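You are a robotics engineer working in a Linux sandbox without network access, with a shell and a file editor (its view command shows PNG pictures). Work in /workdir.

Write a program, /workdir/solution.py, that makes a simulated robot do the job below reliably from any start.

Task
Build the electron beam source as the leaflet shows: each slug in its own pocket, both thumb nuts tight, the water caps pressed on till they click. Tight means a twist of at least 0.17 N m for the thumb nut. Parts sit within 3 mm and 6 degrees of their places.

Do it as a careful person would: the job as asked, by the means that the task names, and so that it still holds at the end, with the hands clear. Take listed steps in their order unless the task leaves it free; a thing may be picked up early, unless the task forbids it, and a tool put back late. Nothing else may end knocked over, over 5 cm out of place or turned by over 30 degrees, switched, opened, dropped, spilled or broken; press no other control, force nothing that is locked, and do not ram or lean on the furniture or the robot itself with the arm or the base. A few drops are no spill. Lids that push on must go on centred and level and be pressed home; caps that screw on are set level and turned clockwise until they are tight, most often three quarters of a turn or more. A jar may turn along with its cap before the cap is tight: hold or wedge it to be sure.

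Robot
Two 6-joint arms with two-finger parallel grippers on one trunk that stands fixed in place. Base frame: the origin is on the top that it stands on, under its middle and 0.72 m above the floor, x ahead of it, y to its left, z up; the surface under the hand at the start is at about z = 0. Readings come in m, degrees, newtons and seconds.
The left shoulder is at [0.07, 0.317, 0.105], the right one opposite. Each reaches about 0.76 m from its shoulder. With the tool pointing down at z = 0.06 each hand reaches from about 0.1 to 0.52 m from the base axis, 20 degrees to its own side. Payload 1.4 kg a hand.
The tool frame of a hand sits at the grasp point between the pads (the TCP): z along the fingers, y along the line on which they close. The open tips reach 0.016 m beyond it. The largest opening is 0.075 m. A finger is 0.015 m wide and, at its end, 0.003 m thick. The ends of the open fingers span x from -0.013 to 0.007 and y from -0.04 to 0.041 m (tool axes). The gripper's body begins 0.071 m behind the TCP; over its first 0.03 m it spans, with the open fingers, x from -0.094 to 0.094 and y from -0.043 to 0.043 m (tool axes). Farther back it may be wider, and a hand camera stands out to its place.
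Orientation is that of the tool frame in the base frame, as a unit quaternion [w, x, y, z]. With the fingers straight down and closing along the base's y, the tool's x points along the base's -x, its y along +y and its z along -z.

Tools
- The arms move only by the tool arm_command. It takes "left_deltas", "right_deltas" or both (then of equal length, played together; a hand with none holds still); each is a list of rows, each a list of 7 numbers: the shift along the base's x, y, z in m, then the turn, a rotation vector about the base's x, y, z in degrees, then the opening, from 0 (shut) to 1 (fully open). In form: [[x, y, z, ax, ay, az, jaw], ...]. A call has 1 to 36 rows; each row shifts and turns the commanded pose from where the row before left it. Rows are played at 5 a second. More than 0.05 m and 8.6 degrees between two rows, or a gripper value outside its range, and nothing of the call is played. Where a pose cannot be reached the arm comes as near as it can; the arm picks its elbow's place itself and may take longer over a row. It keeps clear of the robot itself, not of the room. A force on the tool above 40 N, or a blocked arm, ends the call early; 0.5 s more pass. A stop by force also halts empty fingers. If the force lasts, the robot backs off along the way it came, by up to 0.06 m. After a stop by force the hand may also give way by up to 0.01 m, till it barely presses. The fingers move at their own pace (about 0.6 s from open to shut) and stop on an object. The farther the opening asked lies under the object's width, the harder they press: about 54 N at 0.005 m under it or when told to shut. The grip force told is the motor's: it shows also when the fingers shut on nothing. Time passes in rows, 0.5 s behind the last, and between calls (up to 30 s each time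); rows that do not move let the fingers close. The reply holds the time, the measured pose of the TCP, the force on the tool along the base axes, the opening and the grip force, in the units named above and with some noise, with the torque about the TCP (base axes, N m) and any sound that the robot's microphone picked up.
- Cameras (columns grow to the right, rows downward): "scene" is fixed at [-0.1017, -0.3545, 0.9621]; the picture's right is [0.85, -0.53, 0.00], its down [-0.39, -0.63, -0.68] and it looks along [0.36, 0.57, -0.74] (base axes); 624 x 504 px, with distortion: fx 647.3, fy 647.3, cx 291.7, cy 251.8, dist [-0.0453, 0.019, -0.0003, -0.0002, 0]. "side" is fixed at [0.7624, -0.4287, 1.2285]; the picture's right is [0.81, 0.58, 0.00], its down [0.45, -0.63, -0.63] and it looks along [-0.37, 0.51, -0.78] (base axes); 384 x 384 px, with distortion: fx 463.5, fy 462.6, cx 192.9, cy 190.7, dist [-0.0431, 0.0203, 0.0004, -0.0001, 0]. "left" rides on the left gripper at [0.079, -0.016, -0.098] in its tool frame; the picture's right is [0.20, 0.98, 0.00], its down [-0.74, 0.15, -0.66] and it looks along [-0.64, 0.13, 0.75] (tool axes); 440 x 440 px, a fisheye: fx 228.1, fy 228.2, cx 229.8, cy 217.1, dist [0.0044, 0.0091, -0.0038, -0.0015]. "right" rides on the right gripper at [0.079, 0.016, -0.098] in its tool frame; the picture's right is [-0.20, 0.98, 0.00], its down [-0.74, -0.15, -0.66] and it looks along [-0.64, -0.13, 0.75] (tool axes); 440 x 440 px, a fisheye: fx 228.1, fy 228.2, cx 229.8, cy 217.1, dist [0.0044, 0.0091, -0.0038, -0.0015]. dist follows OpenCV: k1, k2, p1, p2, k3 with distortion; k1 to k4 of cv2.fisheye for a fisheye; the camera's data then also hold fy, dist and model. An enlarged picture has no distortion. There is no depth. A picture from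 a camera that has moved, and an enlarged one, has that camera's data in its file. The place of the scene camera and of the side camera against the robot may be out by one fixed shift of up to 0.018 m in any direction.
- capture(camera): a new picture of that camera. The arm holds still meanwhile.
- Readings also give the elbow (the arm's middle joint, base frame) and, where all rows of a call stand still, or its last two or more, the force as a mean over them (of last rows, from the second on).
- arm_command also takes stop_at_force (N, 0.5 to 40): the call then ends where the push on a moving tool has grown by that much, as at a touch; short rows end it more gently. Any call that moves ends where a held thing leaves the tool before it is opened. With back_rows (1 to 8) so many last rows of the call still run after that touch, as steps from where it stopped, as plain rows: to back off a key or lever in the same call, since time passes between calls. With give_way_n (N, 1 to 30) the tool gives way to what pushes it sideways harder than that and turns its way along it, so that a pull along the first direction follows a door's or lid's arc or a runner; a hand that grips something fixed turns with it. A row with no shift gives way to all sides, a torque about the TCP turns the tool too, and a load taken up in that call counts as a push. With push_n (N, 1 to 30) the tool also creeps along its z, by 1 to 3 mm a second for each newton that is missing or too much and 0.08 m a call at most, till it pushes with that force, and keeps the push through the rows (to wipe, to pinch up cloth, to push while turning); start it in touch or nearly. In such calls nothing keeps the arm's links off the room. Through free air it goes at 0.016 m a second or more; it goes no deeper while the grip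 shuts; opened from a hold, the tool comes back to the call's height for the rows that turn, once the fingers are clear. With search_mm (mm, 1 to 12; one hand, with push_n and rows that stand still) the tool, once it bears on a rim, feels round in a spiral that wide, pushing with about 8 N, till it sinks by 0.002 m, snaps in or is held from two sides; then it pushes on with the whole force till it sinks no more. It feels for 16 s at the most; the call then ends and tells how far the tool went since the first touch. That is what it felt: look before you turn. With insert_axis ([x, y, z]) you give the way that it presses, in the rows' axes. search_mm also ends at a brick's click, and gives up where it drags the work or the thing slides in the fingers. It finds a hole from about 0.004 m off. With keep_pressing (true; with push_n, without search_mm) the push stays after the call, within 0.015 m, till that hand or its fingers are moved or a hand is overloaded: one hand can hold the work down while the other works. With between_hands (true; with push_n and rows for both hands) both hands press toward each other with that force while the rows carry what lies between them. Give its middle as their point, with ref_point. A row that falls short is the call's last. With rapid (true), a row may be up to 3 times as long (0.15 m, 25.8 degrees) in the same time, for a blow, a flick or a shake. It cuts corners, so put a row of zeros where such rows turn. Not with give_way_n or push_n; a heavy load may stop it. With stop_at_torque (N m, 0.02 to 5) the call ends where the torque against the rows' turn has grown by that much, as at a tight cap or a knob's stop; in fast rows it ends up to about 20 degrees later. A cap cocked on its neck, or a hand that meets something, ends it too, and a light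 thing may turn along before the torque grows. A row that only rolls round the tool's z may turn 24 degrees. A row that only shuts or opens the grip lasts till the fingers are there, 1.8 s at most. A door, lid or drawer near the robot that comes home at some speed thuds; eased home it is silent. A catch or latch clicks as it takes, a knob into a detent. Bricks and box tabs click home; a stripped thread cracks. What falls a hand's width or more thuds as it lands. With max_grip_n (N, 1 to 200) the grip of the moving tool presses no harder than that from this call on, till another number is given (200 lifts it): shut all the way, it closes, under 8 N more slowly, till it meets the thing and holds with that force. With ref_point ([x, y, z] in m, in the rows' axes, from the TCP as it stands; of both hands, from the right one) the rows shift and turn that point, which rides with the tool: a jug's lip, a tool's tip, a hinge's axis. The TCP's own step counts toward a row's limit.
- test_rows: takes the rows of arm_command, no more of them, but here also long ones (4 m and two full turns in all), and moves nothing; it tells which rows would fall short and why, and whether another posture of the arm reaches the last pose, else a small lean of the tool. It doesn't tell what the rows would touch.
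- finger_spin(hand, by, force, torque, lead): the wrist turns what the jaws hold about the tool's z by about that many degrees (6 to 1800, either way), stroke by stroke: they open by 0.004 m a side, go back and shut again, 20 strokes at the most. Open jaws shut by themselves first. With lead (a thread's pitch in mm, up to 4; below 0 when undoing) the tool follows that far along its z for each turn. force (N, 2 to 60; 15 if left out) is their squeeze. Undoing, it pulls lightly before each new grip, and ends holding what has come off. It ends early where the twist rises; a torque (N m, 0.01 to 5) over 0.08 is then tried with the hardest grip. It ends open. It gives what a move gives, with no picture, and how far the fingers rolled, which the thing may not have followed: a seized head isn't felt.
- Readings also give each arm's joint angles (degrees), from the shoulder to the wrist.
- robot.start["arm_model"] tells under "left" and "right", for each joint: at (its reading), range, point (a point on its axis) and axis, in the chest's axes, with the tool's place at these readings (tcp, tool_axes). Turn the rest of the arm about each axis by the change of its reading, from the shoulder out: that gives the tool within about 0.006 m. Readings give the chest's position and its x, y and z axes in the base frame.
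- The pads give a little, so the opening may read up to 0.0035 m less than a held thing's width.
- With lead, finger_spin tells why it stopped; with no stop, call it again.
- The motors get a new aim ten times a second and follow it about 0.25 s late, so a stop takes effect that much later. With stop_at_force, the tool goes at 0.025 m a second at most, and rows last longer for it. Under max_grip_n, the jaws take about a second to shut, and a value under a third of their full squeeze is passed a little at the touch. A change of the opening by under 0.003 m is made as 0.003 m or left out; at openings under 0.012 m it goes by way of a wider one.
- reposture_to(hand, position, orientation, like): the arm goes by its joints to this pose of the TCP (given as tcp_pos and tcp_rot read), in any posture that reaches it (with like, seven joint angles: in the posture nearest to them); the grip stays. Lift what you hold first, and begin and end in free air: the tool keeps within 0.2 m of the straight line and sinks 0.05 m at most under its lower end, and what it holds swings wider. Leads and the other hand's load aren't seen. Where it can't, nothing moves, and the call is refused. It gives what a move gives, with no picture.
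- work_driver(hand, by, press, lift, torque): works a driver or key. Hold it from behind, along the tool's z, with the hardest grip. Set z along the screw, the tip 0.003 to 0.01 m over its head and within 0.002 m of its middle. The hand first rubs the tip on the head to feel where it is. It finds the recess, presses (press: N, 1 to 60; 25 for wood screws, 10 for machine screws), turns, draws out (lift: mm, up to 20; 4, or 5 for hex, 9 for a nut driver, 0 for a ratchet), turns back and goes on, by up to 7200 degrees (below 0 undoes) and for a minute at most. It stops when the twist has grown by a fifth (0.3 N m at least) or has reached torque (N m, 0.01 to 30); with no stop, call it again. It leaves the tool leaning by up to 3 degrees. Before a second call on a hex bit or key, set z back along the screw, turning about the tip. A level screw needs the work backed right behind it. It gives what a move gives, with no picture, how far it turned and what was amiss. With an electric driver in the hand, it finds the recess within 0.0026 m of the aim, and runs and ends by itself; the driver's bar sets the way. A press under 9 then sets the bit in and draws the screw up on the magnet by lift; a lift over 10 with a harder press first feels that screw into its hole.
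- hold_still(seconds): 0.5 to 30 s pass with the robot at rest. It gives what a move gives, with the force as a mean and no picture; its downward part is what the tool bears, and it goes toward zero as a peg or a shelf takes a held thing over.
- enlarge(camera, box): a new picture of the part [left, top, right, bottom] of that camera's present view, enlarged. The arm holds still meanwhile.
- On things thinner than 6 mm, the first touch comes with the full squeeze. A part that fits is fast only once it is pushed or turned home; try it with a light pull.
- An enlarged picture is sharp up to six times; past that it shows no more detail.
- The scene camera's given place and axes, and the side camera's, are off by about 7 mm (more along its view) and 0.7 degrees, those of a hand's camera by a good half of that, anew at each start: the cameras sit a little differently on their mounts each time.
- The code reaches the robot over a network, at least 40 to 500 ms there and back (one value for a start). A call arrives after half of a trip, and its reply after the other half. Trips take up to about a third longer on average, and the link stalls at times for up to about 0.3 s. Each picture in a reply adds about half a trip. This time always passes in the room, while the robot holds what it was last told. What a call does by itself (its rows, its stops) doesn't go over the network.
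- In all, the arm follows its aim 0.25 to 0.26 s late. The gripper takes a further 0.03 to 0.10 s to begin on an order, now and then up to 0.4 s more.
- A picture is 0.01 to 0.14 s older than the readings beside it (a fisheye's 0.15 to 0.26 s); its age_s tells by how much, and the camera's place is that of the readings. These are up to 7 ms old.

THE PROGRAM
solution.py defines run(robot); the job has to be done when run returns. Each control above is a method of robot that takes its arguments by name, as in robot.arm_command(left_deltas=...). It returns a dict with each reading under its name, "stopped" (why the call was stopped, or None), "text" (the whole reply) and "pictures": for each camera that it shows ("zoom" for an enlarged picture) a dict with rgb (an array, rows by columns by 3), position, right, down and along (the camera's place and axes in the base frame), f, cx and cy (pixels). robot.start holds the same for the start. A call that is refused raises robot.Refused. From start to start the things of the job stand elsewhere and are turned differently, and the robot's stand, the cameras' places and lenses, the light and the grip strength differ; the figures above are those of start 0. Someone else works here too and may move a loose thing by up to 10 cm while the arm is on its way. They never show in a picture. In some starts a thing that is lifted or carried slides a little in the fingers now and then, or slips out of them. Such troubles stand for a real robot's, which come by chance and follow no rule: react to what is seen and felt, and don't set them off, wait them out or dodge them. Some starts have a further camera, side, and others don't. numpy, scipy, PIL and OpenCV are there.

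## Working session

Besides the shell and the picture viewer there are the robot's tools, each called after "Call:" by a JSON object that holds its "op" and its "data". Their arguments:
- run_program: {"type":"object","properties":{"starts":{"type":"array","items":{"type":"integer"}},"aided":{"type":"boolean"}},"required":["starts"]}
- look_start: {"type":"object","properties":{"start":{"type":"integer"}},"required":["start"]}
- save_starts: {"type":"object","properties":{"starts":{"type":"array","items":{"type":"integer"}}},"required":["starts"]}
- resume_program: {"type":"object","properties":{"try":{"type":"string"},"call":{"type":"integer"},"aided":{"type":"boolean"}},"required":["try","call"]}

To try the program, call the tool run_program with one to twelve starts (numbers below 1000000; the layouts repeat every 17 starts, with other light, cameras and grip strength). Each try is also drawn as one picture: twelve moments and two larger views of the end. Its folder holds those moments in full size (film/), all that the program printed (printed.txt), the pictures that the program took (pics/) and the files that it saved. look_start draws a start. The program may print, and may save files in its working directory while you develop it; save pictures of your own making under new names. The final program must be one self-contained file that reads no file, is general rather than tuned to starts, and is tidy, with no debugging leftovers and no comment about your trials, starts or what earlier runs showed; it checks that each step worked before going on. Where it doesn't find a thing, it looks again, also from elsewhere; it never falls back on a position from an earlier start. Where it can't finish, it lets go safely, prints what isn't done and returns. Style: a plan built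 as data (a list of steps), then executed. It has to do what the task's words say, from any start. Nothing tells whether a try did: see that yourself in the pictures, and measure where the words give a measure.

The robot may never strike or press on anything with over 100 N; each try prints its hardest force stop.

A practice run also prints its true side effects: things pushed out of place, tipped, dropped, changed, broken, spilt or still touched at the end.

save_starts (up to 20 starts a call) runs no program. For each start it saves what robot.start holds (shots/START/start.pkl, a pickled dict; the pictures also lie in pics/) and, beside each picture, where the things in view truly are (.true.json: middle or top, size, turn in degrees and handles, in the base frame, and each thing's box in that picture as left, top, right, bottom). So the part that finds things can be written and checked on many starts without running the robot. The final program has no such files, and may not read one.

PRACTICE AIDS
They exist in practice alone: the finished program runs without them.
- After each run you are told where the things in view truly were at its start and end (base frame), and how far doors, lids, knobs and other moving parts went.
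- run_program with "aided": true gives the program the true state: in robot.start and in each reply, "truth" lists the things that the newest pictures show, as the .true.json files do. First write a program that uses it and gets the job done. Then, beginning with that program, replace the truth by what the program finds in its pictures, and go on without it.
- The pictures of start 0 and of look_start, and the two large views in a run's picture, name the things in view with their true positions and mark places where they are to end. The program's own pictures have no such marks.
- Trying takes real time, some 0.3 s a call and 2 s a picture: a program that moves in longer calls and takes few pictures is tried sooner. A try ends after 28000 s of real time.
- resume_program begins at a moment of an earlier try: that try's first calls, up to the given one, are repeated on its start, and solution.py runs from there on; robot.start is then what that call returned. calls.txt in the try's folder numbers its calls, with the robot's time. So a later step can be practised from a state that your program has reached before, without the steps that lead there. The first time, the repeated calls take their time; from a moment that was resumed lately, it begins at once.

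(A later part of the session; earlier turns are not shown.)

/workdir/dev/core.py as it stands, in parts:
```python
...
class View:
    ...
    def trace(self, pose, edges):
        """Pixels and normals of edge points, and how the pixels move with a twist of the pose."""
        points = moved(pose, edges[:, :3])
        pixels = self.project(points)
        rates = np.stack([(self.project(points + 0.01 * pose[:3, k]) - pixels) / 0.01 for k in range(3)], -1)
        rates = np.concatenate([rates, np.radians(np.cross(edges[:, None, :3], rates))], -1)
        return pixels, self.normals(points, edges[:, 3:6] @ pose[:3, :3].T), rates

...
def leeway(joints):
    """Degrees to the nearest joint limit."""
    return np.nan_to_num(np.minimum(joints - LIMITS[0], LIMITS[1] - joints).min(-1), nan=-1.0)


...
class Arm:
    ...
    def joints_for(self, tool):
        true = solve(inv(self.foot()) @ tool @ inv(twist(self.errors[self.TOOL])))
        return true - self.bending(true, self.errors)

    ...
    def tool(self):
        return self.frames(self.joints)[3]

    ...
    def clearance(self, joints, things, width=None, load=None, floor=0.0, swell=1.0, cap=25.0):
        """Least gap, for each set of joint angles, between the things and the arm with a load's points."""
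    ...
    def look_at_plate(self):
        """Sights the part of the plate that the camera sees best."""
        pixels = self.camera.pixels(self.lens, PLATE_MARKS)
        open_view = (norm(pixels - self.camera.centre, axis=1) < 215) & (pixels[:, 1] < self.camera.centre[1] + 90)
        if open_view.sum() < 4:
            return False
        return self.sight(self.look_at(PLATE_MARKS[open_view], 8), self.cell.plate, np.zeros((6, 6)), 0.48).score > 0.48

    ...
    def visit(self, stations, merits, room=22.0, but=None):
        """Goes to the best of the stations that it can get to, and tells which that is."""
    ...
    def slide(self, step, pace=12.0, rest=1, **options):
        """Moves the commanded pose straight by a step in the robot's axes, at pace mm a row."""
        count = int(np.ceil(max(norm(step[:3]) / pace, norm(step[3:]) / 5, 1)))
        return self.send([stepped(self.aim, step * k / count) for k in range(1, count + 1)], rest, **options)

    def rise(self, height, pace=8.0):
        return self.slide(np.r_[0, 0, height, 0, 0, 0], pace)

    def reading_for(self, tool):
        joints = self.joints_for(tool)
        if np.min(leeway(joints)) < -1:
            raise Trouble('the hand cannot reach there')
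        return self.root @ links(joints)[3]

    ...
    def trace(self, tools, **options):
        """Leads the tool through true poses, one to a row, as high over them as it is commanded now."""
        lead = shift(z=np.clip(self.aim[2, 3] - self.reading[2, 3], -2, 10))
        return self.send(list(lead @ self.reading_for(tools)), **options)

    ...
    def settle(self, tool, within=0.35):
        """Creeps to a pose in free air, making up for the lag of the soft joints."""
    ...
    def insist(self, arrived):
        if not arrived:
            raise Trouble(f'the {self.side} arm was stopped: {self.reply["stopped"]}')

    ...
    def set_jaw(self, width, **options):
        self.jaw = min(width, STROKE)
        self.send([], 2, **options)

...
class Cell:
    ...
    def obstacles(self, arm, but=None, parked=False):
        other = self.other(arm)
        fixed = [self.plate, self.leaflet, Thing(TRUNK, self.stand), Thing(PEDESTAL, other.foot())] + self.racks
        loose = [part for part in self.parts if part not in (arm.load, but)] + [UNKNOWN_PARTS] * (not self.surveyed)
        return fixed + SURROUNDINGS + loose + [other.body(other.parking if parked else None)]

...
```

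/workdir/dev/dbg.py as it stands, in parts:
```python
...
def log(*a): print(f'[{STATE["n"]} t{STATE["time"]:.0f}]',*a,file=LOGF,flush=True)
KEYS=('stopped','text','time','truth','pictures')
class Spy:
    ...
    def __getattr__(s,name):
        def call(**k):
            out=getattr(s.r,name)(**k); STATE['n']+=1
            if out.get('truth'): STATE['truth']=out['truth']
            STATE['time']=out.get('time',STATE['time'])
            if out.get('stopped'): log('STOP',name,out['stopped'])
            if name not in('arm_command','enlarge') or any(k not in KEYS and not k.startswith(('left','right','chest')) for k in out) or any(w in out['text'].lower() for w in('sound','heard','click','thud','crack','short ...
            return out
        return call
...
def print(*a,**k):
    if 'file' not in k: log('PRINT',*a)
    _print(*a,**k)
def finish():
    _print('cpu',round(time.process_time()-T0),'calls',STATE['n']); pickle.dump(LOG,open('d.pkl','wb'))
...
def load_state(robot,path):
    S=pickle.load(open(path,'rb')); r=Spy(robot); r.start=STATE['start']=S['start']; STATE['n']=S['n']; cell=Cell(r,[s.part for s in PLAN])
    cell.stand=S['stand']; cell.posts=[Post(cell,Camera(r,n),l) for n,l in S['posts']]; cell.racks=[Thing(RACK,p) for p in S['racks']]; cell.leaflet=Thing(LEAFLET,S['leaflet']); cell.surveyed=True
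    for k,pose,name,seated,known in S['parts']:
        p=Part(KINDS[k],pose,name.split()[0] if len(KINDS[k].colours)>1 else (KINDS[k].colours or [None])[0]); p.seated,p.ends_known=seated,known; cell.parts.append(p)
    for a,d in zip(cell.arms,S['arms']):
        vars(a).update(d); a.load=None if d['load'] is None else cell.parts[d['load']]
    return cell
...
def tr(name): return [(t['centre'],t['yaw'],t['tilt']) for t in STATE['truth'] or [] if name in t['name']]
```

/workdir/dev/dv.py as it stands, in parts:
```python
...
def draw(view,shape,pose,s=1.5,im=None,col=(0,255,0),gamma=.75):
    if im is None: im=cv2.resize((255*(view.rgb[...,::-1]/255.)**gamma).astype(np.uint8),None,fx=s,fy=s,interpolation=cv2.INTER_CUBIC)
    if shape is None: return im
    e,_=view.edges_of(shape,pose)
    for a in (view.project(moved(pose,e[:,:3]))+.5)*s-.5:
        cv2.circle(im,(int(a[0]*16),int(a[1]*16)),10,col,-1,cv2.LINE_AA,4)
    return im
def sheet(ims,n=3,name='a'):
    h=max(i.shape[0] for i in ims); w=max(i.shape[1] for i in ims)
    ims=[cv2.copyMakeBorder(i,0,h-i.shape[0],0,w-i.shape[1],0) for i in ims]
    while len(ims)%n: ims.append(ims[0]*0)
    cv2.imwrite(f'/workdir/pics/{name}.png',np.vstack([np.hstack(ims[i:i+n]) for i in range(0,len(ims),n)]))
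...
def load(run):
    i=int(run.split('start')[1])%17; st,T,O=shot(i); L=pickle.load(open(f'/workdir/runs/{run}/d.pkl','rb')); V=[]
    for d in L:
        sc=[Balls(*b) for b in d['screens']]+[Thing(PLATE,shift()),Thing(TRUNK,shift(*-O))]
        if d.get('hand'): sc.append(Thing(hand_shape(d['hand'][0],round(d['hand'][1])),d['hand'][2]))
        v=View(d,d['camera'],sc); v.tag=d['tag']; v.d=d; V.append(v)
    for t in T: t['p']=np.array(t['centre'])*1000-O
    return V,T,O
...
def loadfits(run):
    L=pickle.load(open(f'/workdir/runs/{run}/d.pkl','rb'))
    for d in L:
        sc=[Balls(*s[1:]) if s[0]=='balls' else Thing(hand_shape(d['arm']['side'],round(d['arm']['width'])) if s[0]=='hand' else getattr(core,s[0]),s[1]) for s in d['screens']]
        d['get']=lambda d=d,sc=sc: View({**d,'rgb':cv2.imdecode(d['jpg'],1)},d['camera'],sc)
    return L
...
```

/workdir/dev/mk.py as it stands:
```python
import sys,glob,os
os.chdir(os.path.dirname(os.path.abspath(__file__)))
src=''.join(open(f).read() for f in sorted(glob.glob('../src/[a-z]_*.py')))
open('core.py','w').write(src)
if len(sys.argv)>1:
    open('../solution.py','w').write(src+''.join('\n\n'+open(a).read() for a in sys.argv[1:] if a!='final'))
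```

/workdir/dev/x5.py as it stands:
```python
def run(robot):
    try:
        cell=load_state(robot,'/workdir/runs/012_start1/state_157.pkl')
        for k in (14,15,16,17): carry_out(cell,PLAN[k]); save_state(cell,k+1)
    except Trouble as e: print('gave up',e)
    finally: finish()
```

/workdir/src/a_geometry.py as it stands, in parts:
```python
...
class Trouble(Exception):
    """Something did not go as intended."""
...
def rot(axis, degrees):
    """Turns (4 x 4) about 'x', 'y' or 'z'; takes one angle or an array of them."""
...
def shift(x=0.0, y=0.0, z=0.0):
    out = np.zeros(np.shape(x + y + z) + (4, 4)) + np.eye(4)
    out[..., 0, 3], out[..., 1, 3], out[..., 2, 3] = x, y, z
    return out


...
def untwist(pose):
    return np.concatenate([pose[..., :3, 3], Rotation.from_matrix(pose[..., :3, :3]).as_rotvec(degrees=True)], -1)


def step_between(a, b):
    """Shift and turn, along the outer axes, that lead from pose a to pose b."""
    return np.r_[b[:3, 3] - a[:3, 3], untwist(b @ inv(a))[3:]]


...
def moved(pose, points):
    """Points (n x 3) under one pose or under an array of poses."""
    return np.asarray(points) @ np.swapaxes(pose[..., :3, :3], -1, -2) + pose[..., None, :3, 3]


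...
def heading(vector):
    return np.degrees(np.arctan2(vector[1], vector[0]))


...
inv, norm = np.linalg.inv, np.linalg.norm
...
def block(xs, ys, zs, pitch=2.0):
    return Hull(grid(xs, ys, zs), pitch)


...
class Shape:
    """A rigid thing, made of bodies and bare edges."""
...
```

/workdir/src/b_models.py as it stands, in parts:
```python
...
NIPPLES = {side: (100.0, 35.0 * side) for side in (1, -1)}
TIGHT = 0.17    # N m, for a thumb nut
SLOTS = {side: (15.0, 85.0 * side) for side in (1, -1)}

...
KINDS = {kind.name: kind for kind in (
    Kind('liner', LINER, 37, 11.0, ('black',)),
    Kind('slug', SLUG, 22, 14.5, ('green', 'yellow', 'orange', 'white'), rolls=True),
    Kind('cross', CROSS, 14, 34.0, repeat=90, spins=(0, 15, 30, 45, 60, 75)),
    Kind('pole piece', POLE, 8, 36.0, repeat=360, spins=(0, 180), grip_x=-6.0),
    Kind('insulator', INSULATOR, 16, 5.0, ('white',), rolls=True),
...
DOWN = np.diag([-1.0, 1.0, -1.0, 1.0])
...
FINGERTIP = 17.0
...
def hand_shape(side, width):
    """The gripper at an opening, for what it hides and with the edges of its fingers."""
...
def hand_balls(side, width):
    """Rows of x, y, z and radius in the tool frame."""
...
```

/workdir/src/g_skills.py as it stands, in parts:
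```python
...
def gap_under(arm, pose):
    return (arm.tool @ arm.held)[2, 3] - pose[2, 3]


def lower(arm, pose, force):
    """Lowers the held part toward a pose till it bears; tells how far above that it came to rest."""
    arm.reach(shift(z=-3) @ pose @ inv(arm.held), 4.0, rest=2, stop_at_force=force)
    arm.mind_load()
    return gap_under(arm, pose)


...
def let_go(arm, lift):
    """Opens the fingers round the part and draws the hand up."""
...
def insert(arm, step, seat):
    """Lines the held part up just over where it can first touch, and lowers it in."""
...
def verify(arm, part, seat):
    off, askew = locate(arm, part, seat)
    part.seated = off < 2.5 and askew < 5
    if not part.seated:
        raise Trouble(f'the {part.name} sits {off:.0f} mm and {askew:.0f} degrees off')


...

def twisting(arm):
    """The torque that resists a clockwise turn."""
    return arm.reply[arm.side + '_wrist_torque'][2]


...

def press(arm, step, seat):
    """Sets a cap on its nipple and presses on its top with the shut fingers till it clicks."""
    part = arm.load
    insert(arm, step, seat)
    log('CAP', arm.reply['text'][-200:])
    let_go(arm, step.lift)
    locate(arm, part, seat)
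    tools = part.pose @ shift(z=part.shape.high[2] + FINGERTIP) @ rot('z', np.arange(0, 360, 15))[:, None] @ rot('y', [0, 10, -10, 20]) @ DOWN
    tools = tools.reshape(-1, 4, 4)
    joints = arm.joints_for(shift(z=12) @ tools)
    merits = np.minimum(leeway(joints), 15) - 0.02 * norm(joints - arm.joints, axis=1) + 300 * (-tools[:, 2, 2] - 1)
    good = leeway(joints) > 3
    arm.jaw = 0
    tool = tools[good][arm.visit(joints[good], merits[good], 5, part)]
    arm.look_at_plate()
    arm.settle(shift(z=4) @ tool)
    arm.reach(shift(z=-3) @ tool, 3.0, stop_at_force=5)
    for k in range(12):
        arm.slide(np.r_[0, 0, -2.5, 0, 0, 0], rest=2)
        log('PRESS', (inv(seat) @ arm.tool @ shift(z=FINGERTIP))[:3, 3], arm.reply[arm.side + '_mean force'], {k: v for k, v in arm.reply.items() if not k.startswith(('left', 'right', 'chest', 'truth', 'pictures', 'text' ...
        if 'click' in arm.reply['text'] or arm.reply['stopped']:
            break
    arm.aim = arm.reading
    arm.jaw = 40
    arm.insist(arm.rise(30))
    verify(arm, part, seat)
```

Call:
{"op": "resume_program", "data": {"try": "012_start1", "call": 157, "aided": true}}

```text
start 1: the program crashed; ended at 333 s after 53 calls; force stops 0; side effects: none; picture: runs/017_start1/film.png
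truly, at the start (base frame, m): crucible liner middle [0.205, -0.057, 0.009], turned 11.0 degrees; copper slug middle [0.407, 0.22, 0.012], turned -86.0 degrees; crucible liner middle [0.486, 0.183, 0.009], turned -22.0 degrees; alumina slug middle [0.199, 0.092, 0.012], turned -80.0 degrees; crucible liner middle [0.269, 0.307, 0.009], turned 16.0 degrees; nitride slug middle [0.34, 0.169, 0.012], turned -175.0 degrees; crucible liner middle [0.265, 0.385, 0.009], turned 85.0 degrees; chromia slug middle [0.45, 0.364, 0.012], turned 158.0 degrees; divider cross middle [0.163, 0.187, 0.026], turned 0.0 degrees; pole piece middle [0.455, -0.155, 0.038], turned -90.0 degrees; pole piece middle [0.455, -0.225, 0.038], turned 90.0 degrees; ceramic insulator middle [0.511, -0.075, 0.009], turned 150.0 degrees; ceramic insulator middle [0.196, -0.16, 0.009], turned -77.0 degrees; emitter block middle [0.534, -0.334, 0.007], turned -166.0 degrees; thumb nut middle [0.274, -0.243, 0.007], turned -67.0 degrees; thumb nut middle [0.218, -0.108, 0.007], turned 94.0 degrees
truly, at the end (base frame, m): crucible liner middle [0.205, -0.057, 0.009], turned 11.0 degrees; copper slug middle [0.407, 0.22, 0.012], turned -86.0 degrees; crucible liner middle [0.486, 0.183, 0.009], turned -22.0 degrees; alumina slug middle [0.199, 0.092, 0.012], turned -80.0 degrees; crucible liner middle [0.269, 0.307, 0.009], turned 16.0 degrees; nitride slug middle [0.34, 0.169, 0.012], turned -175.0 degrees; crucible liner middle [0.265, 0.385, 0.009], turned 85.0 degrees; chromia slug middle [0.45, 0.364, 0.012], turned 158.0 degrees; divider cross middle [0.163, 0.187, 0.026], turned 0.0 degrees; pole piece middle [0.455, -0.155, 0.038], turned -90.0 degrees; pole piece middle [0.455, -0.225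, 0.038], turned 90.0 degrees; ceramic insulator middle [0.252, -0.001, 0.021], turned -166.0 degrees; ceramic insulator middle [0.252, 0.051, 0.021], turned -106.0 degrees; emitter block middle [0.251, 0.025, 0.037], turned -90.0 degrees; thumb nut middle [0.252, 0.051, 0.056], turned -167.0 degrees; thumb nut middle [0.218, -0.108, 0.007], turned 94.0 degrees
cpu 1 calls 209
Traceback (most recent call last):
  File "solution.py", line 1831, in run
    for k in (14,15,16,17): carry_out(cell,PLAN[k]); save_state(cell,k+1)
                            ~~~~~~~~~^^^^^^^^^^^^^^
  File "solution.py", line 1759, in carry_out
    if advance(cell, step):
       ~~~~~~~^^^^^^^^^^^^
  File "solution.py", line 1723, in advance
    step.skill(arm, step, leg.end)
    ~~~~~~~~~~^^^^^^^^^^^^^^^^^^^^
  File "solution.py", line 1599, in tighten
    arm.insist(arm.trace(tools(np.linspace(now, stroke[0], 2 + int(abs(now - stroke[0]) / 18)))))
               ~~~~~~~~~^^^^^^^^^^^^^^^^^^^^^^^^^^^^^^^^^^^^^^^^^^^^^^^^^^^^^^^^^^^^^^^^^^^^^^^^
  File "solution.py", line 950, in trace
    return self.send(list(lead @ self.reading_for(tools)), **options)
           ~~~~~~~~~^^^^^^^^^^^^^^^^^^^^^^^^^^^^^^^^^^^^^^^^^^^^^^^^^
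  File "solution.py", line 922, in send
    self.note(self.robot.arm_command(**{self.side + '_deltas': rows[first:first + 36]}, **options))
              ~~~~~~~~~~~~~~~~~~~~~~^^^^^^^^^^^^^^^^^^^^^^^^^^^^^^^^^^^^^^^^^^^^^^^^^^^^^^^^^^^^^^
  File "solution.py", line 1776, in call
    out=getattr(s.r,name)(**k); STATE['n']+=1
Refused: row 1 steps farther than a row can; nothing moved
```

```bash
cd /workdir/runs/017_start1;  grep -v " fit \(look_at_plate\|confirm\)" log.txt | cut -c1-230 | head -120
```

```text
[157 t0] LEG nut right cost 16 hold 0 from [ -72.1 -268.3    0. ] to [-93.  26.  44.] j [ 16.   2. 127.  48.   1.   4.] [ 58.  36.  71.  70.   1. -43.]
[159 t260] TEXT 5.43 times; it has an f, cx and cy of its own
[161 t262] TEXT 5.70 times; it has an f, cx and cy of its own
[170 t277] TEXT 1.50 times; it has an f, cx and cy of its own
[171 t277] TEXT 5.47 times; it has an f, cx and cy of its own
[171 t277]  fit inspect_load NUT 0.91 sh0.67 [ 0.8 -0.3 -0.3 -0.1 -0.3  0. ] at [-91.6  24.7  68.8]
[178 t286] TEXT 1.49 times; it has an f, cx and cy of its own
[179 t286] TEXT 5.55 times; it has an f, cx and cy of its own
[179 t286]  fit inspect_load NUT 0.90 sh0.65 [ 0.2 -0.  -0.3 -0.1  0.1 -0. ] at [-92.5  26.6  60. ]
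[186 t297] STOP arm_command stopped in row 5 (right hand): the force on the tool changed by as much as was asked; the commanded pose now lies on the row's line, as far along as the tool got
[186 t297] TEXT right joints allow a turn about the tool's z of: [70.0, -170.0] | stopped in row 5 (right hand): the force on the tool changed by as much as was asked; the commanded pose now lies on the row's line, as far along as
[186 t297] GAP nut 6.1
[192 t308] STOP arm_command stopped in row 7 (right hand): the torque grew by the amount asked; the commanded pose is now the measured one
[192 t308] TEXT right joints allow a turn about the tool's z of: [180.0, -60.0] | stopped in row 7 (right hand): the torque grew by the amount asked; the commanded pose is now the measured one
[192 t308] STROKE -109 6.0 -0.01 23.8 [-93.  28.  50.] [-0.7, 3.1, 3.0] [([0.252, 0.051, 0.056], -121.0, 0), ([0.218, -0.108, 0.007], 94.0, 0)]
[208 t331] PULL [-0.06, -0.02, 0.01, -0.01, 0.01, 0.03, 0.0, 0.0, -0.04, 0.01, -0.02, -0.03, 0.0, 0.0, -0.01, 0.0, -0.03] 0.05 [([0.252, 0.051, 0.056], -167.0, 0), ([0.218, -0.108, 0.007], 94.0, 0)]
```

```bash
cd /workdir/src; python - <<'E'
s=open('g_skills.py').read()
a=s.index('def twisting(arm)'); b=s.index('def press(')
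s=s[:a]+'''def nut_grips(seat, turns, heights):
    """Poses of the tool over a nut, turned clockwise by the turns."""
    return shift(z=KINDS['nut'].tips + FINGERTIP + heights) @ seat @ rot('z', -turns) @ DOWN


def free_stroke(arm, part, seat):
    """The turns, in steps of a row, through which the hand can swing round a nut."""
    turns = np.arange(-240, 241, 12)
    joints = arm.joints_for(nut_grips(seat, turns, 0))
    free = leeway(joints) > 4
    free[free] = arm.clearance(joints[free], arm.cell.obstacles(arm, part), 40, swell=1.1, cap=6) > 0.5
    runs = [run for run in np.split(turns, np.flatnonzero(np.diff(free)) + 1) if free[turns == run[0]] and len(run) > 4]
    if not runs:
        raise Trouble('there is no room to turn the nut')
    return min(runs, key=lambda run: np.abs(run).min())[:19]


def pull_tight(arm, grips, idle):
    """Turns on in small steps, and tells whether the twist has got well over what is asked."""
    twists, readings = [0.0], arm.reading_for(grips)
    for a, b in zip(readings, readings[1:]):
        arm.slide(step_between(a, b), rest=2)
        twists.append(arm.reply[arm.side + '_wrist_torque'][2] - idle)
        if np.mean(twists[-2:]) > 1.75 * TIGHT or (len(twists) > 4 and max(twists) < 0.6 * TIGHT):
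            break
    log('PULL', np.round(twists, 2).tolist(), idle, tr('nut'))
    return np.convolve(twists, [0.5, 0.5]).max() > 1.4 * TIGHT


def tighten(arm, step, seat):
    """Sets a nut on its stud, runs it down stroke by stroke and pulls it tight."""
    part = arm.load
    insert(arm, step, seat)
    height, idle = gap_under(arm, seat), []
    let_go(arm, 2)
    stroke = free_stroke(arm, part, seat)

    def turned():
        return stroke.mean() - heading((inv(nut_grips(seat, stroke.mean(), 0)) @ arm.tool)[:, 0]) * -1

    while height > -2.5:
        arm.set_jaw(part.kind.width + 12)
        back = np.linspace(turned(), stroke[0], 2 + int(abs(turned() - stroke[0]) / 18))
        arm.insist(arm.trace(nut_grips(seat, back, max(height, 0))))
        arm.settle(nut_grips(seat, stroke[0], max(height, 0)), 1.0)
        arm.set_jaw(0, max_grip_n=45)
        heights = (height - THREAD * (stroke - stroke[0]) / 360).clip(0)
        ran_free = arm.trace(nut_grips(seat, stroke, heights)[:-1], stop_at_torque=0.25 if height > 0 else 0.15)
        height -= THREAD * max(turned() - stroke[0], 60) / 360
        log('STROKE', round(turned()), round(height, 1), arm.reply[arm.side + '_wrist_torque'], round(arm.width, 1), arm.reply[arm.side + '_grasp_force'], arm.tool[:3, 3], arm.reply[arm.side + '_contact_force'], tr('nut'))
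        if ran_free:
            idle.append(arm.reply[arm.side + '_wrist_torque'][2])
        elif pull_tight(arm, nut_grips(seat, np.arange(turned(), stroke[-1], 3.0)[:14], 0), np.median(idle[:6] + [0.05])):
            break
    arm.aim = arm.reading
    arm.set_jaw(part.kind.width + 12, max_grip_n=200)
    arm.insist(arm.rise(step.lift))
    if height <= -2.5:
        raise Trouble('the nut does not get tight')
    verify(arm, part, seat)


'''+s[b:]
s=s.replace("return stroke.mean() - heading((inv(nut_grips(seat, stroke.mean(), 0)) @ arm.tool)[:, 0]) * -1","return stroke.mean() + heading((inv(nut_grips(seat, stroke.mean(), 0)) @ arm.tool)[:, 0])")
open('g_skills.py','w').write(s)
def sub(f,a,b,n=1):
    s=open(f).read(); assert s.count(a)>=1,(f,a); open(f,'w').write(s.replace(a,b) if n==0 else s.replace(a,b,n))
sub('b_models.py',"TIGHT = 0.17    # N m, for a thumb nut\n","THREAD = 1.0    # the pitch of the M6 studs\nTIGHT = 0.17    # N m, for a thumb nut\n")
s=open('../dev/dbg.py').read()
a=s.index("            if name not in('arm_command','enlarge') or"); b=s.index("            return out")
s=s[:a]+"""            extra={k:v for k,v in out.items() if k not in KEYS and not k.startswith(('left','right','chest','enlarged'))}
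            if name!='enlarge' and (extra or any(w in out['text'].lower() for w in('sound','heard','click','thud','crack','short'))): log('TEXT',extra,' | '.join(l for l in out['text'].split('\\n') if not l.startswith(('left','right','chest','time','stopped')))[:300])
"""+s[b:]
s=s.replace("log('STOP',name,out['stopped'])","log('STOP',name,out['stopped'][:110])")
open('../dev/dbg.py','w').write(s)
E
cd ../dev; python mk.py dbg.py x5.py
```

```text
(no output)
```

Call:
{"op": "resume_program", "data": {"try": "012_start1", "call": 157, "aided": true}}

```text
start 1: the program crashed; ended at 479 s after 118 calls; force stops 0; side effects: eb emitter is still touched; picture: runs/018_start1/film.png
truly, at the start (base frame, m): crucible liner middle [0.205, -0.057, 0.009], turned 11.0 degrees; copper slug middle [0.407, 0.22, 0.012], turned -86.0 degrees; crucible liner middle [0.486, 0.183, 0.009], turned -22.0 degrees; alumina slug middle [0.199, 0.092, 0.012], turned -80.0 degrees; crucible liner middle [0.269, 0.307, 0.009], turned 16.0 degrees; nitride slug middle [0.34, 0.169, 0.012], turned -175.0 degrees; crucible liner middle [0.265, 0.385, 0.009], turned 85.0 degrees; chromia slug middle [0.45, 0.364, 0.012], turned 158.0 degrees; divider cross middle [0.163, 0.187, 0.026], turned 0.0 degrees; pole piece middle [0.455, -0.155, 0.038], turned -90.0 degrees; pole piece middle [0.455, -0.225, 0.038], turned 90.0 degrees; ceramic insulator middle [0.511, -0.075, 0.009], turned 150.0 degrees; ceramic insulator middle [0.196, -0.16, 0.009], turned -77.0 degrees; emitter block middle [0.534, -0.334, 0.007], turned -166.0 degrees; thumb nut middle [0.274, -0.243, 0.007], turned -67.0 degrees; thumb nut middle [0.218, -0.108, 0.007], turned 94.0 degrees
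truly, at the end (base frame, m): crucible liner middle [0.205, -0.057, 0.009], turned 11.0 degrees; copper slug middle [0.407, 0.22, 0.012], turned -86.0 degrees; crucible liner middle [0.486, 0.183, 0.009], turned -22.0 degrees; alumina slug middle [0.199, 0.092, 0.012], turned -80.0 degrees; crucible liner middle [0.269, 0.307, 0.009], turned 16.0 degrees; nitride slug middle [0.34, 0.169, 0.012], turned -175.0 degrees; crucible liner middle [0.265, 0.385, 0.009], turned 85.0 degrees; chromia slug middle [0.45, 0.364, 0.012], turned 158.0 degrees; divider cross middle [0.163, 0.187, 0.026], turned 0.0 degrees; pole piece middle [0.455, -0.155, 0.038], turned -90.0 degrees; pole piece middle [0.455, -0.225, 0.038], turned 90.0 degrees; ceramic insulator middle [0.252, -0.001, 0.021], turned -166.0 degrees; ceramic insulator middle [0.252, 0.051, 0.021], turned -106.0 degrees; emitter block middle [0.252, 0.024, 0.037], turned -88.0 degrees; thumb nut middle [0.252, 0.051, 0.051], turned -54.0 degrees; thumb nut middle [0.218, -0.108, 0.007], turned 94.0 degrees
cpu 1 calls 274
Traceback (most recent call last):
  File "solution.py", line 1834, in run
    for k in (14,15,16,17): carry_out(cell,PLAN[k]); save_state(cell,k+1)
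                            ~~~~~~~~~^^^^^^^^^^^^^^
  File "solution.py", line 1761, in carry_out
    if advance(cell, step):
       ~~~~~~~^^^^^^^^^^^^
  File "solution.py", line 1725, in advance
    step.skill(arm, step, leg.end)
    ~~~~~~~~~~^^^^^^^^^^^^^^^^^^^^
  File "solution.py", line 1622, in tighten
    ran_free = arm.trace(nut_grips(seat, stroke, heights)[:-1], stop_at_torque=0.25 if height > 0 else 0.15)
  File "solution.py", line 951, in trace
    return self.send(list(lead @ self.reading_for(tools)), **options)
           ~~~~~~~~~^^^^^^^^^^^^^^^^^^^^^^^^^^^^^^^^^^^^^^^^^^^^^^^^^
  File "solution.py", line 923, in send
    self.note(self.robot.arm_command(**{self.side + '_deltas': rows[first:first + 36]}, **options))
              ~~~~~~~~~~~~~~~~~~~~~~^^^^^^^^^^^^^^^^^^^^^^^^^^^^^^^^^^^^^^^^^^^^^^^^^^^^^^^^^^^^^^
  File "solution.py", line 1778, in call
    out=getattr(s.r,name)(**k); STATE['n']+=1
Refused: row 1 steps farther than a row can; nothing moved
```

```bash
cd /workdir/runs/018_start1;  grep -v " fit \(look_at_plate\|confirm\)" log.txt | cut -c1-230 | head -120
```

```text
[157 t0] LEG nut right cost 16 hold 0 from [ -72.1 -268.3    0. ] to [-93.  26.  44.] j [ 16.   2. 127.  48.   1.   4.] [ 58.  36.  71.  70.   1. -43.]
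[169 t275]  fit inspect_load NUT 0.92 sh0.66 [ 1.3 -0.1  0.1  0.7 -1.1  0. ] at [-91.1  25.8  69.8]
[175 t282]  fit inspect_load NUT 0.93 sh0.66 [ 0.  -0.  -0.1 -0.2  0.1 -0. ] at [-93.   26.7  59. ]
[182 t292] STOP arm_command stopped in row 4 (right hand): the force on the tool changed by as much as was asked; the commanded pose now l
[182 t292] TEXT {'stopped in row 4 (right hand)': "the force on the tool changed by as much as was asked; the commanded pose now lies on the row's line, as far along as the tool got"} 
[182 t292] GAP nut 6.9
[190 t304] STOP arm_command stopped in row 4 (right hand): the torque grew by the amount asked; the commanded pose is now the measured one
[190 t304] TEXT {'stopped in row 4 (right hand)': 'the torque grew by the amount asked; the commanded pose is now the measured one'} 
[190 t304] STROKE -145 6.7 [0.31, -0.14, -0.05] 23.8 49.8 [-93.   27.5  70.9] [0.6, 0.6, 1.9] [([0.252, 0.051, 0.056], -75.0, 0), ([0.218, -0.108, 0.007], 94.0, 0)]
[194 t310] PULL [0.0, -0.04, -0.07, -0.04, -0.04] 0.05 [([0.252, 0.051, 0.056], -85.0, 0), ([0.218, -0.108, 0.007], 94.0, 0)]
[199 t320] STROKE 46 6.1 [0.16, -0.09, 0.07] 23.5 49.7 [-93.2  26.3  71.2] [1.7, 0.9, 1.4] [([0.252, 0.051, 0.056], 73.0, 0), ([0.218, -0.108, 0.007], 94.0, 0)]
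[204 t333] STROKE 47 5.6 [0.17, -0.09, 0.0] 23.5 50.3 [-92.6  26.1  69.1] [1.0, 1.4, 0.0] [([0.252, 0.051, 0.055], -131.0, 0), ([0.218, -0.108, 0.007], 94.0, 0)]
[209 t346] STROKE 47 5.0 [-0.25, 0.21, 0.07] 23.8 49.9 [-93.1  26.2  68.6] [2.1, 3.4, 1.1] [([0.252, 0.051, 0.055], 25.0, 0), ([0.218, -0.108, 0.007], 94.0, 0)]
[214 t355] STOP arm_command stopped in row 4 (right hand): the torque grew by the amount asked; the commanded pose is now the measured one
[214 t355] TEXT {'stopped in row 4 (right hand)': 'the torque grew by the amount asked; the commanded pose is now the measured one'} 
[214 t355] STROKE -138 4.8 [0.07, -0.1, -0.01] 23.8 49.8 [-93.3  27.4  69. ] [-0.3, 1.4, 3.4] [([0.252, 0.051, 0.055], 7.0, 0), ([0.218, -0.108, 0.007], 94.0, 0)]
[218 t361] PULL [0.0, 0.01, -0.04, -0.05, -0.07] 0.060000000000000005 [([0.252, 0.051, 0.055], -4.0, 0), ([0.218, -0.108, 0.007], 94.0, 0)]
[223 t372] STROKE 47 4.3 [-0.36, 0.05, 0.03] 23.8 50.1 [-93.4  26.2  68.4] [1.3, 3.0, 3.2] [([0.252, 0.051, 0.054], 154.0, 0), ([0.218, -0.108, 0.007], 94.0, 0)]
[228 t384] STROKE 47 3.7 [0.09, 0.07, 0.04] 23.5 50.1 [-93.2  26.6  67.9] [1.2, 2.8, -0.3] [([0.252, 0.051, 0.053], -48.0, 0), ([0.218, -0.108, 0.007], 94.0, 0)]
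[233 t397] STROKE 47 3.1 [-0.06, 0.16, 0.08] 23.5 50.2 [-93.1  26.3  66.6] [1.6, 2.3, 0.3] [([0.252, 0.051, 0.053], 107.0, 0), ([0.218, -0.108, 0.007], 94.0, 0)]
[238 t409] STROKE 48 2.6 [-0.38, 0.32, 0.01] 23.8 50.1 [-92.9  26.3  67.6] [2.1, 3.5, 2.6] [([0.252, 0.051, 0.052], -97.0, 0), ([0.218, -0.108, 0.007], 94.0, 0)]
[243 t421] STROKE 47 2.0 [-0.06, -0.15, 0.04] 23.8 49.9 [-92.8  26.   66.5] [-1.2, 2.1, 0.3] [([0.252, 0.051, 0.052], 60.0, 0), ([0.218, -0.108, 0.007], 94.0, 0)]
[248 t431] STOP arm_command stopped in row 4 (right hand): the torque grew by the amount asked; the commanded pose is now the measured one
[248 t431] TEXT {'stopped in row 4 (right hand)': 'the torque grew by the amount asked; the commanded pose is now the measured one'} 
[248 t431] STROKE -137 1.8 [0.37, -0.16, -0.03] 23.5 49.9 [-93.4  27.5  66. ] [0.0, 1.4, 1.8] [([0.252, 0.051, 0.052], 40.0, 0), ([0.218, -0.108, 0.007], 94.0, 0)]
[252 t437] PULL [0.0, -0.02, 0.0, 0.01, -0.05] 0.05 [([0.252, 0.051, 0.052], 30.0, 0), ([0.218, -0.108, 0.007], 94.0, 0)]
[260 t451] STROKE 47 1.3 [-0.31, 0.08, 0.03] 23.5 50.1 [-92.6  26.1  65.4] [1.5, 2.9, 1.3] [([0.252, 0.051, 0.051], -170.0, 0), ([0.218, -0.108, 0.007], 94.0, 0)]
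[265 t464] STROKE 47 0.7 [-0.21, 0.17, 0.07] 23.5 49.8 [-93.3  26.3  65.2] [1.3, 2.2, 2.1] [([0.252, 0.051, 0.051], -14.0, 0), ([0.218, -0.108, 0.007], 94.0, 0)]
```

```bash
cd /workdir/runs/018_start1; tail -12 calls.txt; tail -5 log.txt | cut -c1-200; python - <<'E'
import json
for t in json.load(open(f'/workdir/shots/0/pics/000_scene.true.json'))['things']: print(t['name'],t['size'],t['foot_top_z'])
E
ls pics | tail -4
```

```text
263 457.5 s arm_command
264 458.9 s arm_command
265 463.6 s arm_command
266 465.0 s arm_command
267 469.2 s arm_command
268 470.6 s arm_command
269 472.1 s arm_command
270 473.5 s arm_command
271 474.7 s arm_command
272 475.9 s arm_command
273 477.3 s arm_command
274 478.9 s arm_command
[248 t431] TEXT {'stopped in row 4 (right hand)': 'the torque grew by the amount asked; the commanded pose is now the measured one'} 
[248 t431] STROKE -137 1.8 [0.37, -0.16, -0.03] 23.5 49.9 [-93.4  27.5  66. ] [0.0, 1.4, 1.8] [([0.252, 0.051, 0.052], 40.0, 0), ([0.218, -0.108, 0.007], 94.0, 0)]
[252 t437] PULL [0.0, -0.02, 0.0, 0.01, -0.05] 0.05 [([0.252, 0.051, 0.052], 30.0, 0), ([0.218, -0.108, 0.007], 94.0, 0)]
[260 t451] STROKE 47 1.3 [-0.31, 0.08, 0.03] 23.5 50.1 [-92.6  26.1  65.4] [1.5, 2.9, 1.3] [([0.252, 0.051, 0.051], -170.0, 0), ([0.218, -0.108, 0.007], 94.0, 0)]
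[265 t464] STROKE 47 0.7 [-0.21, 0.17, 0.07] 23.5 49.8 [-93.3  26.3  65.2] [1.3, 2.2, 2.1] [([0.252, 0.051, 0.051], -14.0, 0), ([0.218, -0.108, 0.007], 94.0, 0)]
crucible liner [0.037, 0.037, 0.017] [0.0, 0.017]
copper slug [0.022, 0.022, 0.024] [0.0, 0.024]
crucible liner [0.037, 0.037, 0.017] [0.0, 0.017]
alumina slug [0.022, 0.022, 0.024] [0.0, 0.024]
crucible liner [0.037, 0.037, 0.017] [0.0, 0.017]
nitride slug [0.022, 0.022, 0.024] [0.0, 0.024]
crucible liner [0.037, 0.037, 0.017] [0.0, 0.017]
chromia slug [0.022, 0.022, 0.024] [0.0, 0.024]
divider cross [0.1, 0.1, 0.052] [0.0, 0.052]
pole piece [0.008, 0.09, 0.066] [0.005, 0.071]
pole piece [0.008, 0.09, 0.066] [0.005, 0.071]
ceramic insulator [0.016, 0.016, 0.018] [0.0, 0.018]
ceramic insulator [0.016, 0.016, 0.018] [0.0, 0.018]
emitter block [0.08, 0.022, 0.014] [0.0, 0.014]
thumb nut [0.025, 0.025, 0.013] [0.0, 0.013]
thumb nut [0.025, 0.025, 0.013] [0.0, 0.013]
207_zoom.json
207_zoom.png
208_zoom.json
208_zoom.png
```

View /workdir/runs/018_start1/film.png

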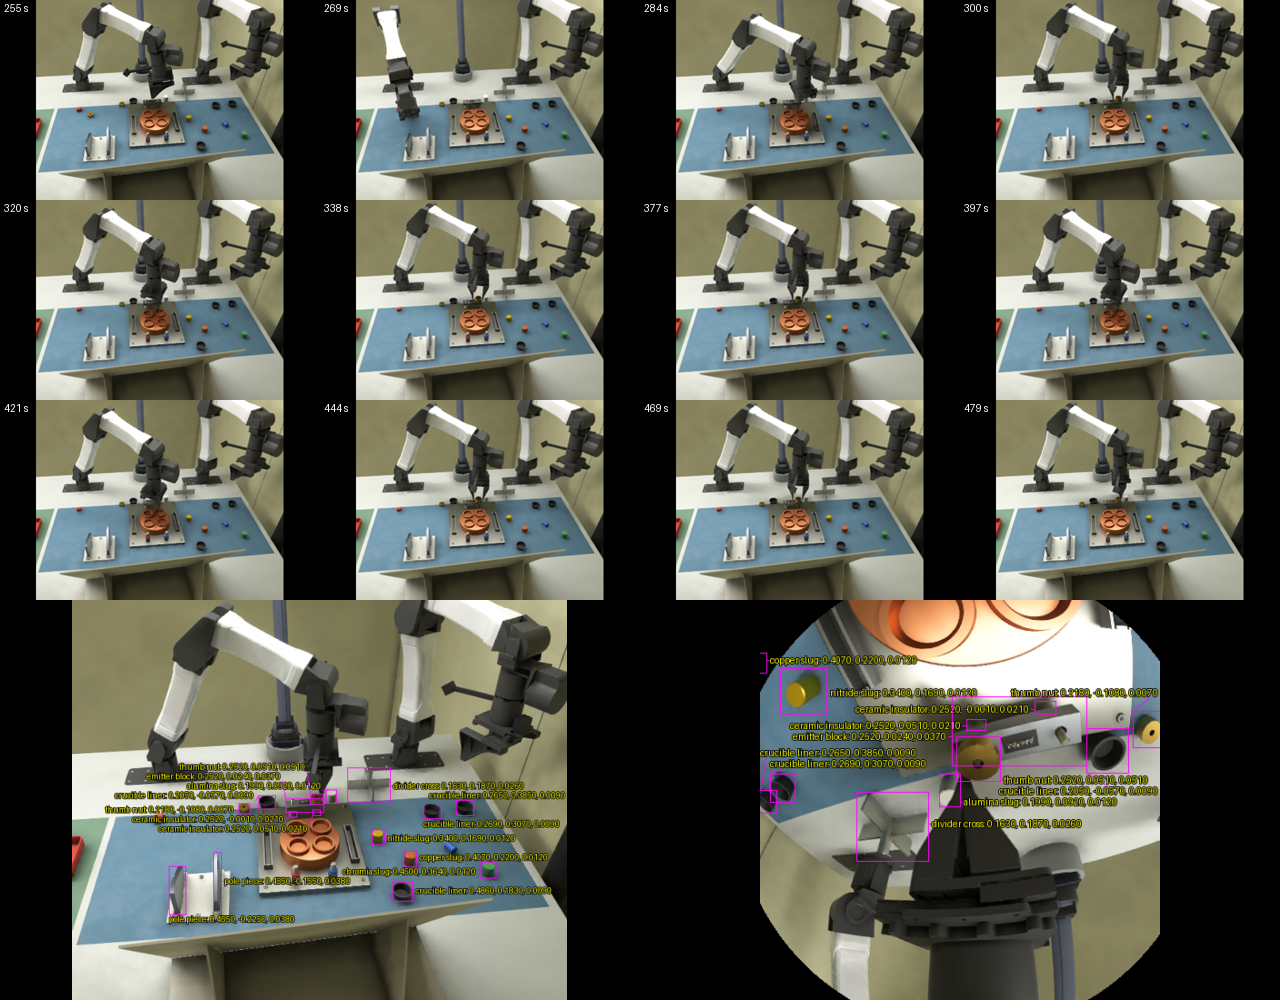

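```bash
cd /workdir/dev; cat > x6.py <<'E'
def run(robot):
    try:
        cell=load_state(robot,'/workdir/runs/012_start1/state_157.pkl')
        for arm,xy in ((cell.arms[1],(-75,-75)),(cell.arms[0],(-75,75))):
          cell.call(arm)
          for jaw,pitch in ((0,0),(37,0),(37,25)):
            tools=shift(*xy,12+17)@rot('z',np.arange(0,360,15))@rot('y',pitch)@DOWN
            j=arm.joints_for(shift(z=30)@tools); ok=leeway(j)>5; arm.jaw=jaw
            tool=tools[ok][arm.visit(j[ok],-np.abs(j[ok][:,5]-(40 if arm.side=='left' else -40))-np.abs(j[ok][:,4]),3)]
            arm.look_at_plate(); arm.settle(shift(z=8)@tool); arm.look_at_plate(); out=[]
            for k in range(8):
                arm.slide(np.r_[0,0,-2,0,0,0],rest=2); out.append(f"{arm.tool[2,3]-12:.1f}:{arm.reply[arm.side+'_mean force'][2]:.0f}")
            arm.look_at_plate()
            b=hand_balls(arm.side,jaw); 
            print(arm.side,jaw,pitch,' '.join(out),'now',round(arm.tool[2,3]-12,1),'model tip',round((moved(arm.tool,b[:,:3])[:,2]-b[:,3]).min()-12,1),'grip',arm.reply[arm.side+'_grasp_force'])
            arm.rise(40)
    except Trouble as e: print('gave up',e)
    finally: finish()
E
python mk.py dbg.py x6.py
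```

```text
(no output)
```

Call:
{"op": "resume_program", "data": {"try": "012_start1", "call": 157}}

```text
start 1: the program ran to its end; ended at 412 s after 107 calls; force stops 1, the hardest at 43 N; side effects: none; picture: runs/019_start1/film.png
truly, at the start (base frame, m): crucible liner middle [0.205, -0.057, 0.009], turned 11.0 degrees; copper slug middle [0.407, 0.22, 0.012], turned -86.0 degrees; crucible liner middle [0.486, 0.183, 0.009], turned -22.0 degrees; alumina slug middle [0.199, 0.092, 0.012], turned -80.0 degrees; crucible liner middle [0.269, 0.307, 0.009], turned 16.0 degrees; nitride slug middle [0.34, 0.169, 0.012], turned -175.0 degrees; crucible liner middle [0.265, 0.385, 0.009], turned 85.0 degrees; chromia slug middle [0.45, 0.364, 0.012], turned 158.0 degrees; divider cross middle [0.163, 0.187, 0.026], turned 0.0 degrees; pole piece middle [0.455, -0.155, 0.038], turned -90.0 degrees; pole piece middle [0.455, -0.225, 0.038], turned 90.0 degrees; ceramic insulator middle [0.511, -0.075, 0.009], turned 150.0 degrees; ceramic insulator middle [0.196, -0.16, 0.009], turned -77.0 degrees; emitter block middle [0.534, -0.334, 0.007], turned -166.0 degrees; thumb nut middle [0.274, -0.243, 0.007], turned -67.0 degrees; thumb nut middle [0.218, -0.108, 0.007], turned 94.0 degrees
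truly, at the end (base frame, m): crucible liner middle [0.205, -0.057, 0.009], turned 11.0 degrees; copper slug middle [0.407, 0.22, 0.012], turned -86.0 degrees; crucible liner middle [0.486, 0.183, 0.009], turned -22.0 degrees; alumina slug middle [0.199, 0.092, 0.012], turned -80.0 degrees; crucible liner middle [0.269, 0.307, 0.009], turned 16.0 degrees; nitride slug middle [0.34, 0.169, 0.012], turned -175.0 degrees; crucible liner middle [0.265, 0.385, 0.009], turned 85.0 degrees; chromia slug middle [0.45, 0.364, 0.012], turned 158.0 degrees; divider cross middle [0.163, 0.187, 0.026], turned 0.0 degrees; pole piece middle [0.455, -0.155, 0.038], turned -90.0 degrees; pole piece middle [0.455, -0.225, 0.038], turned 90.0 degrees; ceramic insulator middle [0.252, -0.001, 0.021], turned -166.0 degrees; ceramic insulator middle [0.252, 0.051, 0.021], turned -106.0 degrees; emitter block middle [0.251, 0.025, 0.037], turned -90.0 degrees; thumb nut middle [0.274, -0.243, 0.007], turned -67.0 degrees; thumb nut middle [0.218, -0.108, 0.007], turned 94.0 degrees
right 0 0 23.9:-0 22.3:0 19.6:0 19.2:2 18.9:5 18.4:12 18.0:17 17.9:20 now 19.2 model tip 2.2 grip 38.1
right 37 0 23.2:1 21.4:1 19.5:4 19.3:9 19.0:13 18.5:18 18.2:20 17.5:24 now 19.2 model tip 2.1 grip 0.0
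right 37 25 33.9:31 33.6:36 33.3:36 42.4:39 42.0:19 41.1:21 40.6:22 39.5:24 now 37.5 model tip 19.2 grip 0.1
left 0 0 22.5:0 20.6:0 18.8:1 16.9:1 15.3:0 14.5:7 14.1:13 13.6:18 now 14.8 model tip -2.3 grip 38.7
left 37 0 22.8:1 21.3:0 19.7:1 17.0:0 14.9:1 14.2:6 13.6:12 13.4:16 now 14.5 model tip -2.6 grip 0.0
left 37 25 22.8:0 21.7:1 20.0:1 17.8:0 16.7:5 16.5:6 16.3:10 16.1:13 now 17.3 model tip -0.8 grip 0.0
cpu 2 calls 264
```

```bash
cd /workdir/dev; grep -h "find_mount" ../runs/01[012]_start*/log.txt; cat > t12.py <<'E'
from dv import *
ims=[]
for r in ('012_start1','011_start5'):
    L=loadfits(r)
    for d,side in zip([d for d in L if d['who']=='find_mount'],('left','right')):
        v=d['get'](); w=75.1
        outline=Shape(block([-1,1],[-1,1],[-301,-300],None),*hand_shape(side,w).pieces[2::3])
        im=draw(v,outline,d['pose'],1.7); ims.append(im[100:520]); print(r,side,untwist(d['pose']),v.f,v.eye)
sheet(ims,2)
E
python t12.py
```

```text
[5 t0]  fit find_mount ? 0.92 sh0.88 [ 1.6 -1.7 -2.8 -0.7 -0.2  0.3] at [ 1.6 -1.7 -2.8]
[20 t44]  fit find_mount ? 0.96 sh0.91 [-0.8 -2.4  3.5  0.3  0.   0.3] at [-0.8 -2.4  3.5]
[5 t0]  fit find_mount ? 0.92 sh0.88 [ 1.6 -1.7 -2.8 -0.7 -0.2  0.3] at [ 1.6 -1.7 -2.8]
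[20 t44]  fit find_mount ? 0.96 sh0.91 [-0.8 -2.4  3.5  0.3  0.   0.3] at [-0.8 -2.4  3.5]
[4 t0]  fit find_mount ? 0.94 sh0.92 [ 0.7  3.7  6.1 -0.  -0.2 -0. ] at [0.7 3.7 6.1]
[19 t40]  fit find_mount ? 0.95 sh0.88 [ 2.4  2.5 -2.1  0.   0.1  0. ] at [ 2.4  2.5 -2.1]
[5 t0]  fit find_mount ? 0.89 sh0.88 [ 2.3 -1.8 -1.  -0.7 -0.1  0.3] at [ 2.3 -1.8 -1. ]
[20 t42]  fit find_mount ? 0.91 sh0.90 [-1.8 -2.6  1.   0.3  0.1  0.3] at [-1.8 -2.6  1. ]
012_start1 left [ 2.34 -1.78 -1.   -0.73 -0.14  0.34] 369.7 [ 78.05 -15.22 -97.24]
012_start1 right [-1.78 -2.6   0.98  0.32  0.07  0.3 ] 377.6 [ 79.07  15.67 -98.48]
011_start5 left [ 0.73  3.69  6.14 -0.03 -0.19 -0.05] 369.0 [ 78.08 -15.17 -97.21]
011_start5 right [ 2.37  2.47 -2.12  0.03  0.1   0.01] 375.6 [ 78.55  15.93 -98.44]
```

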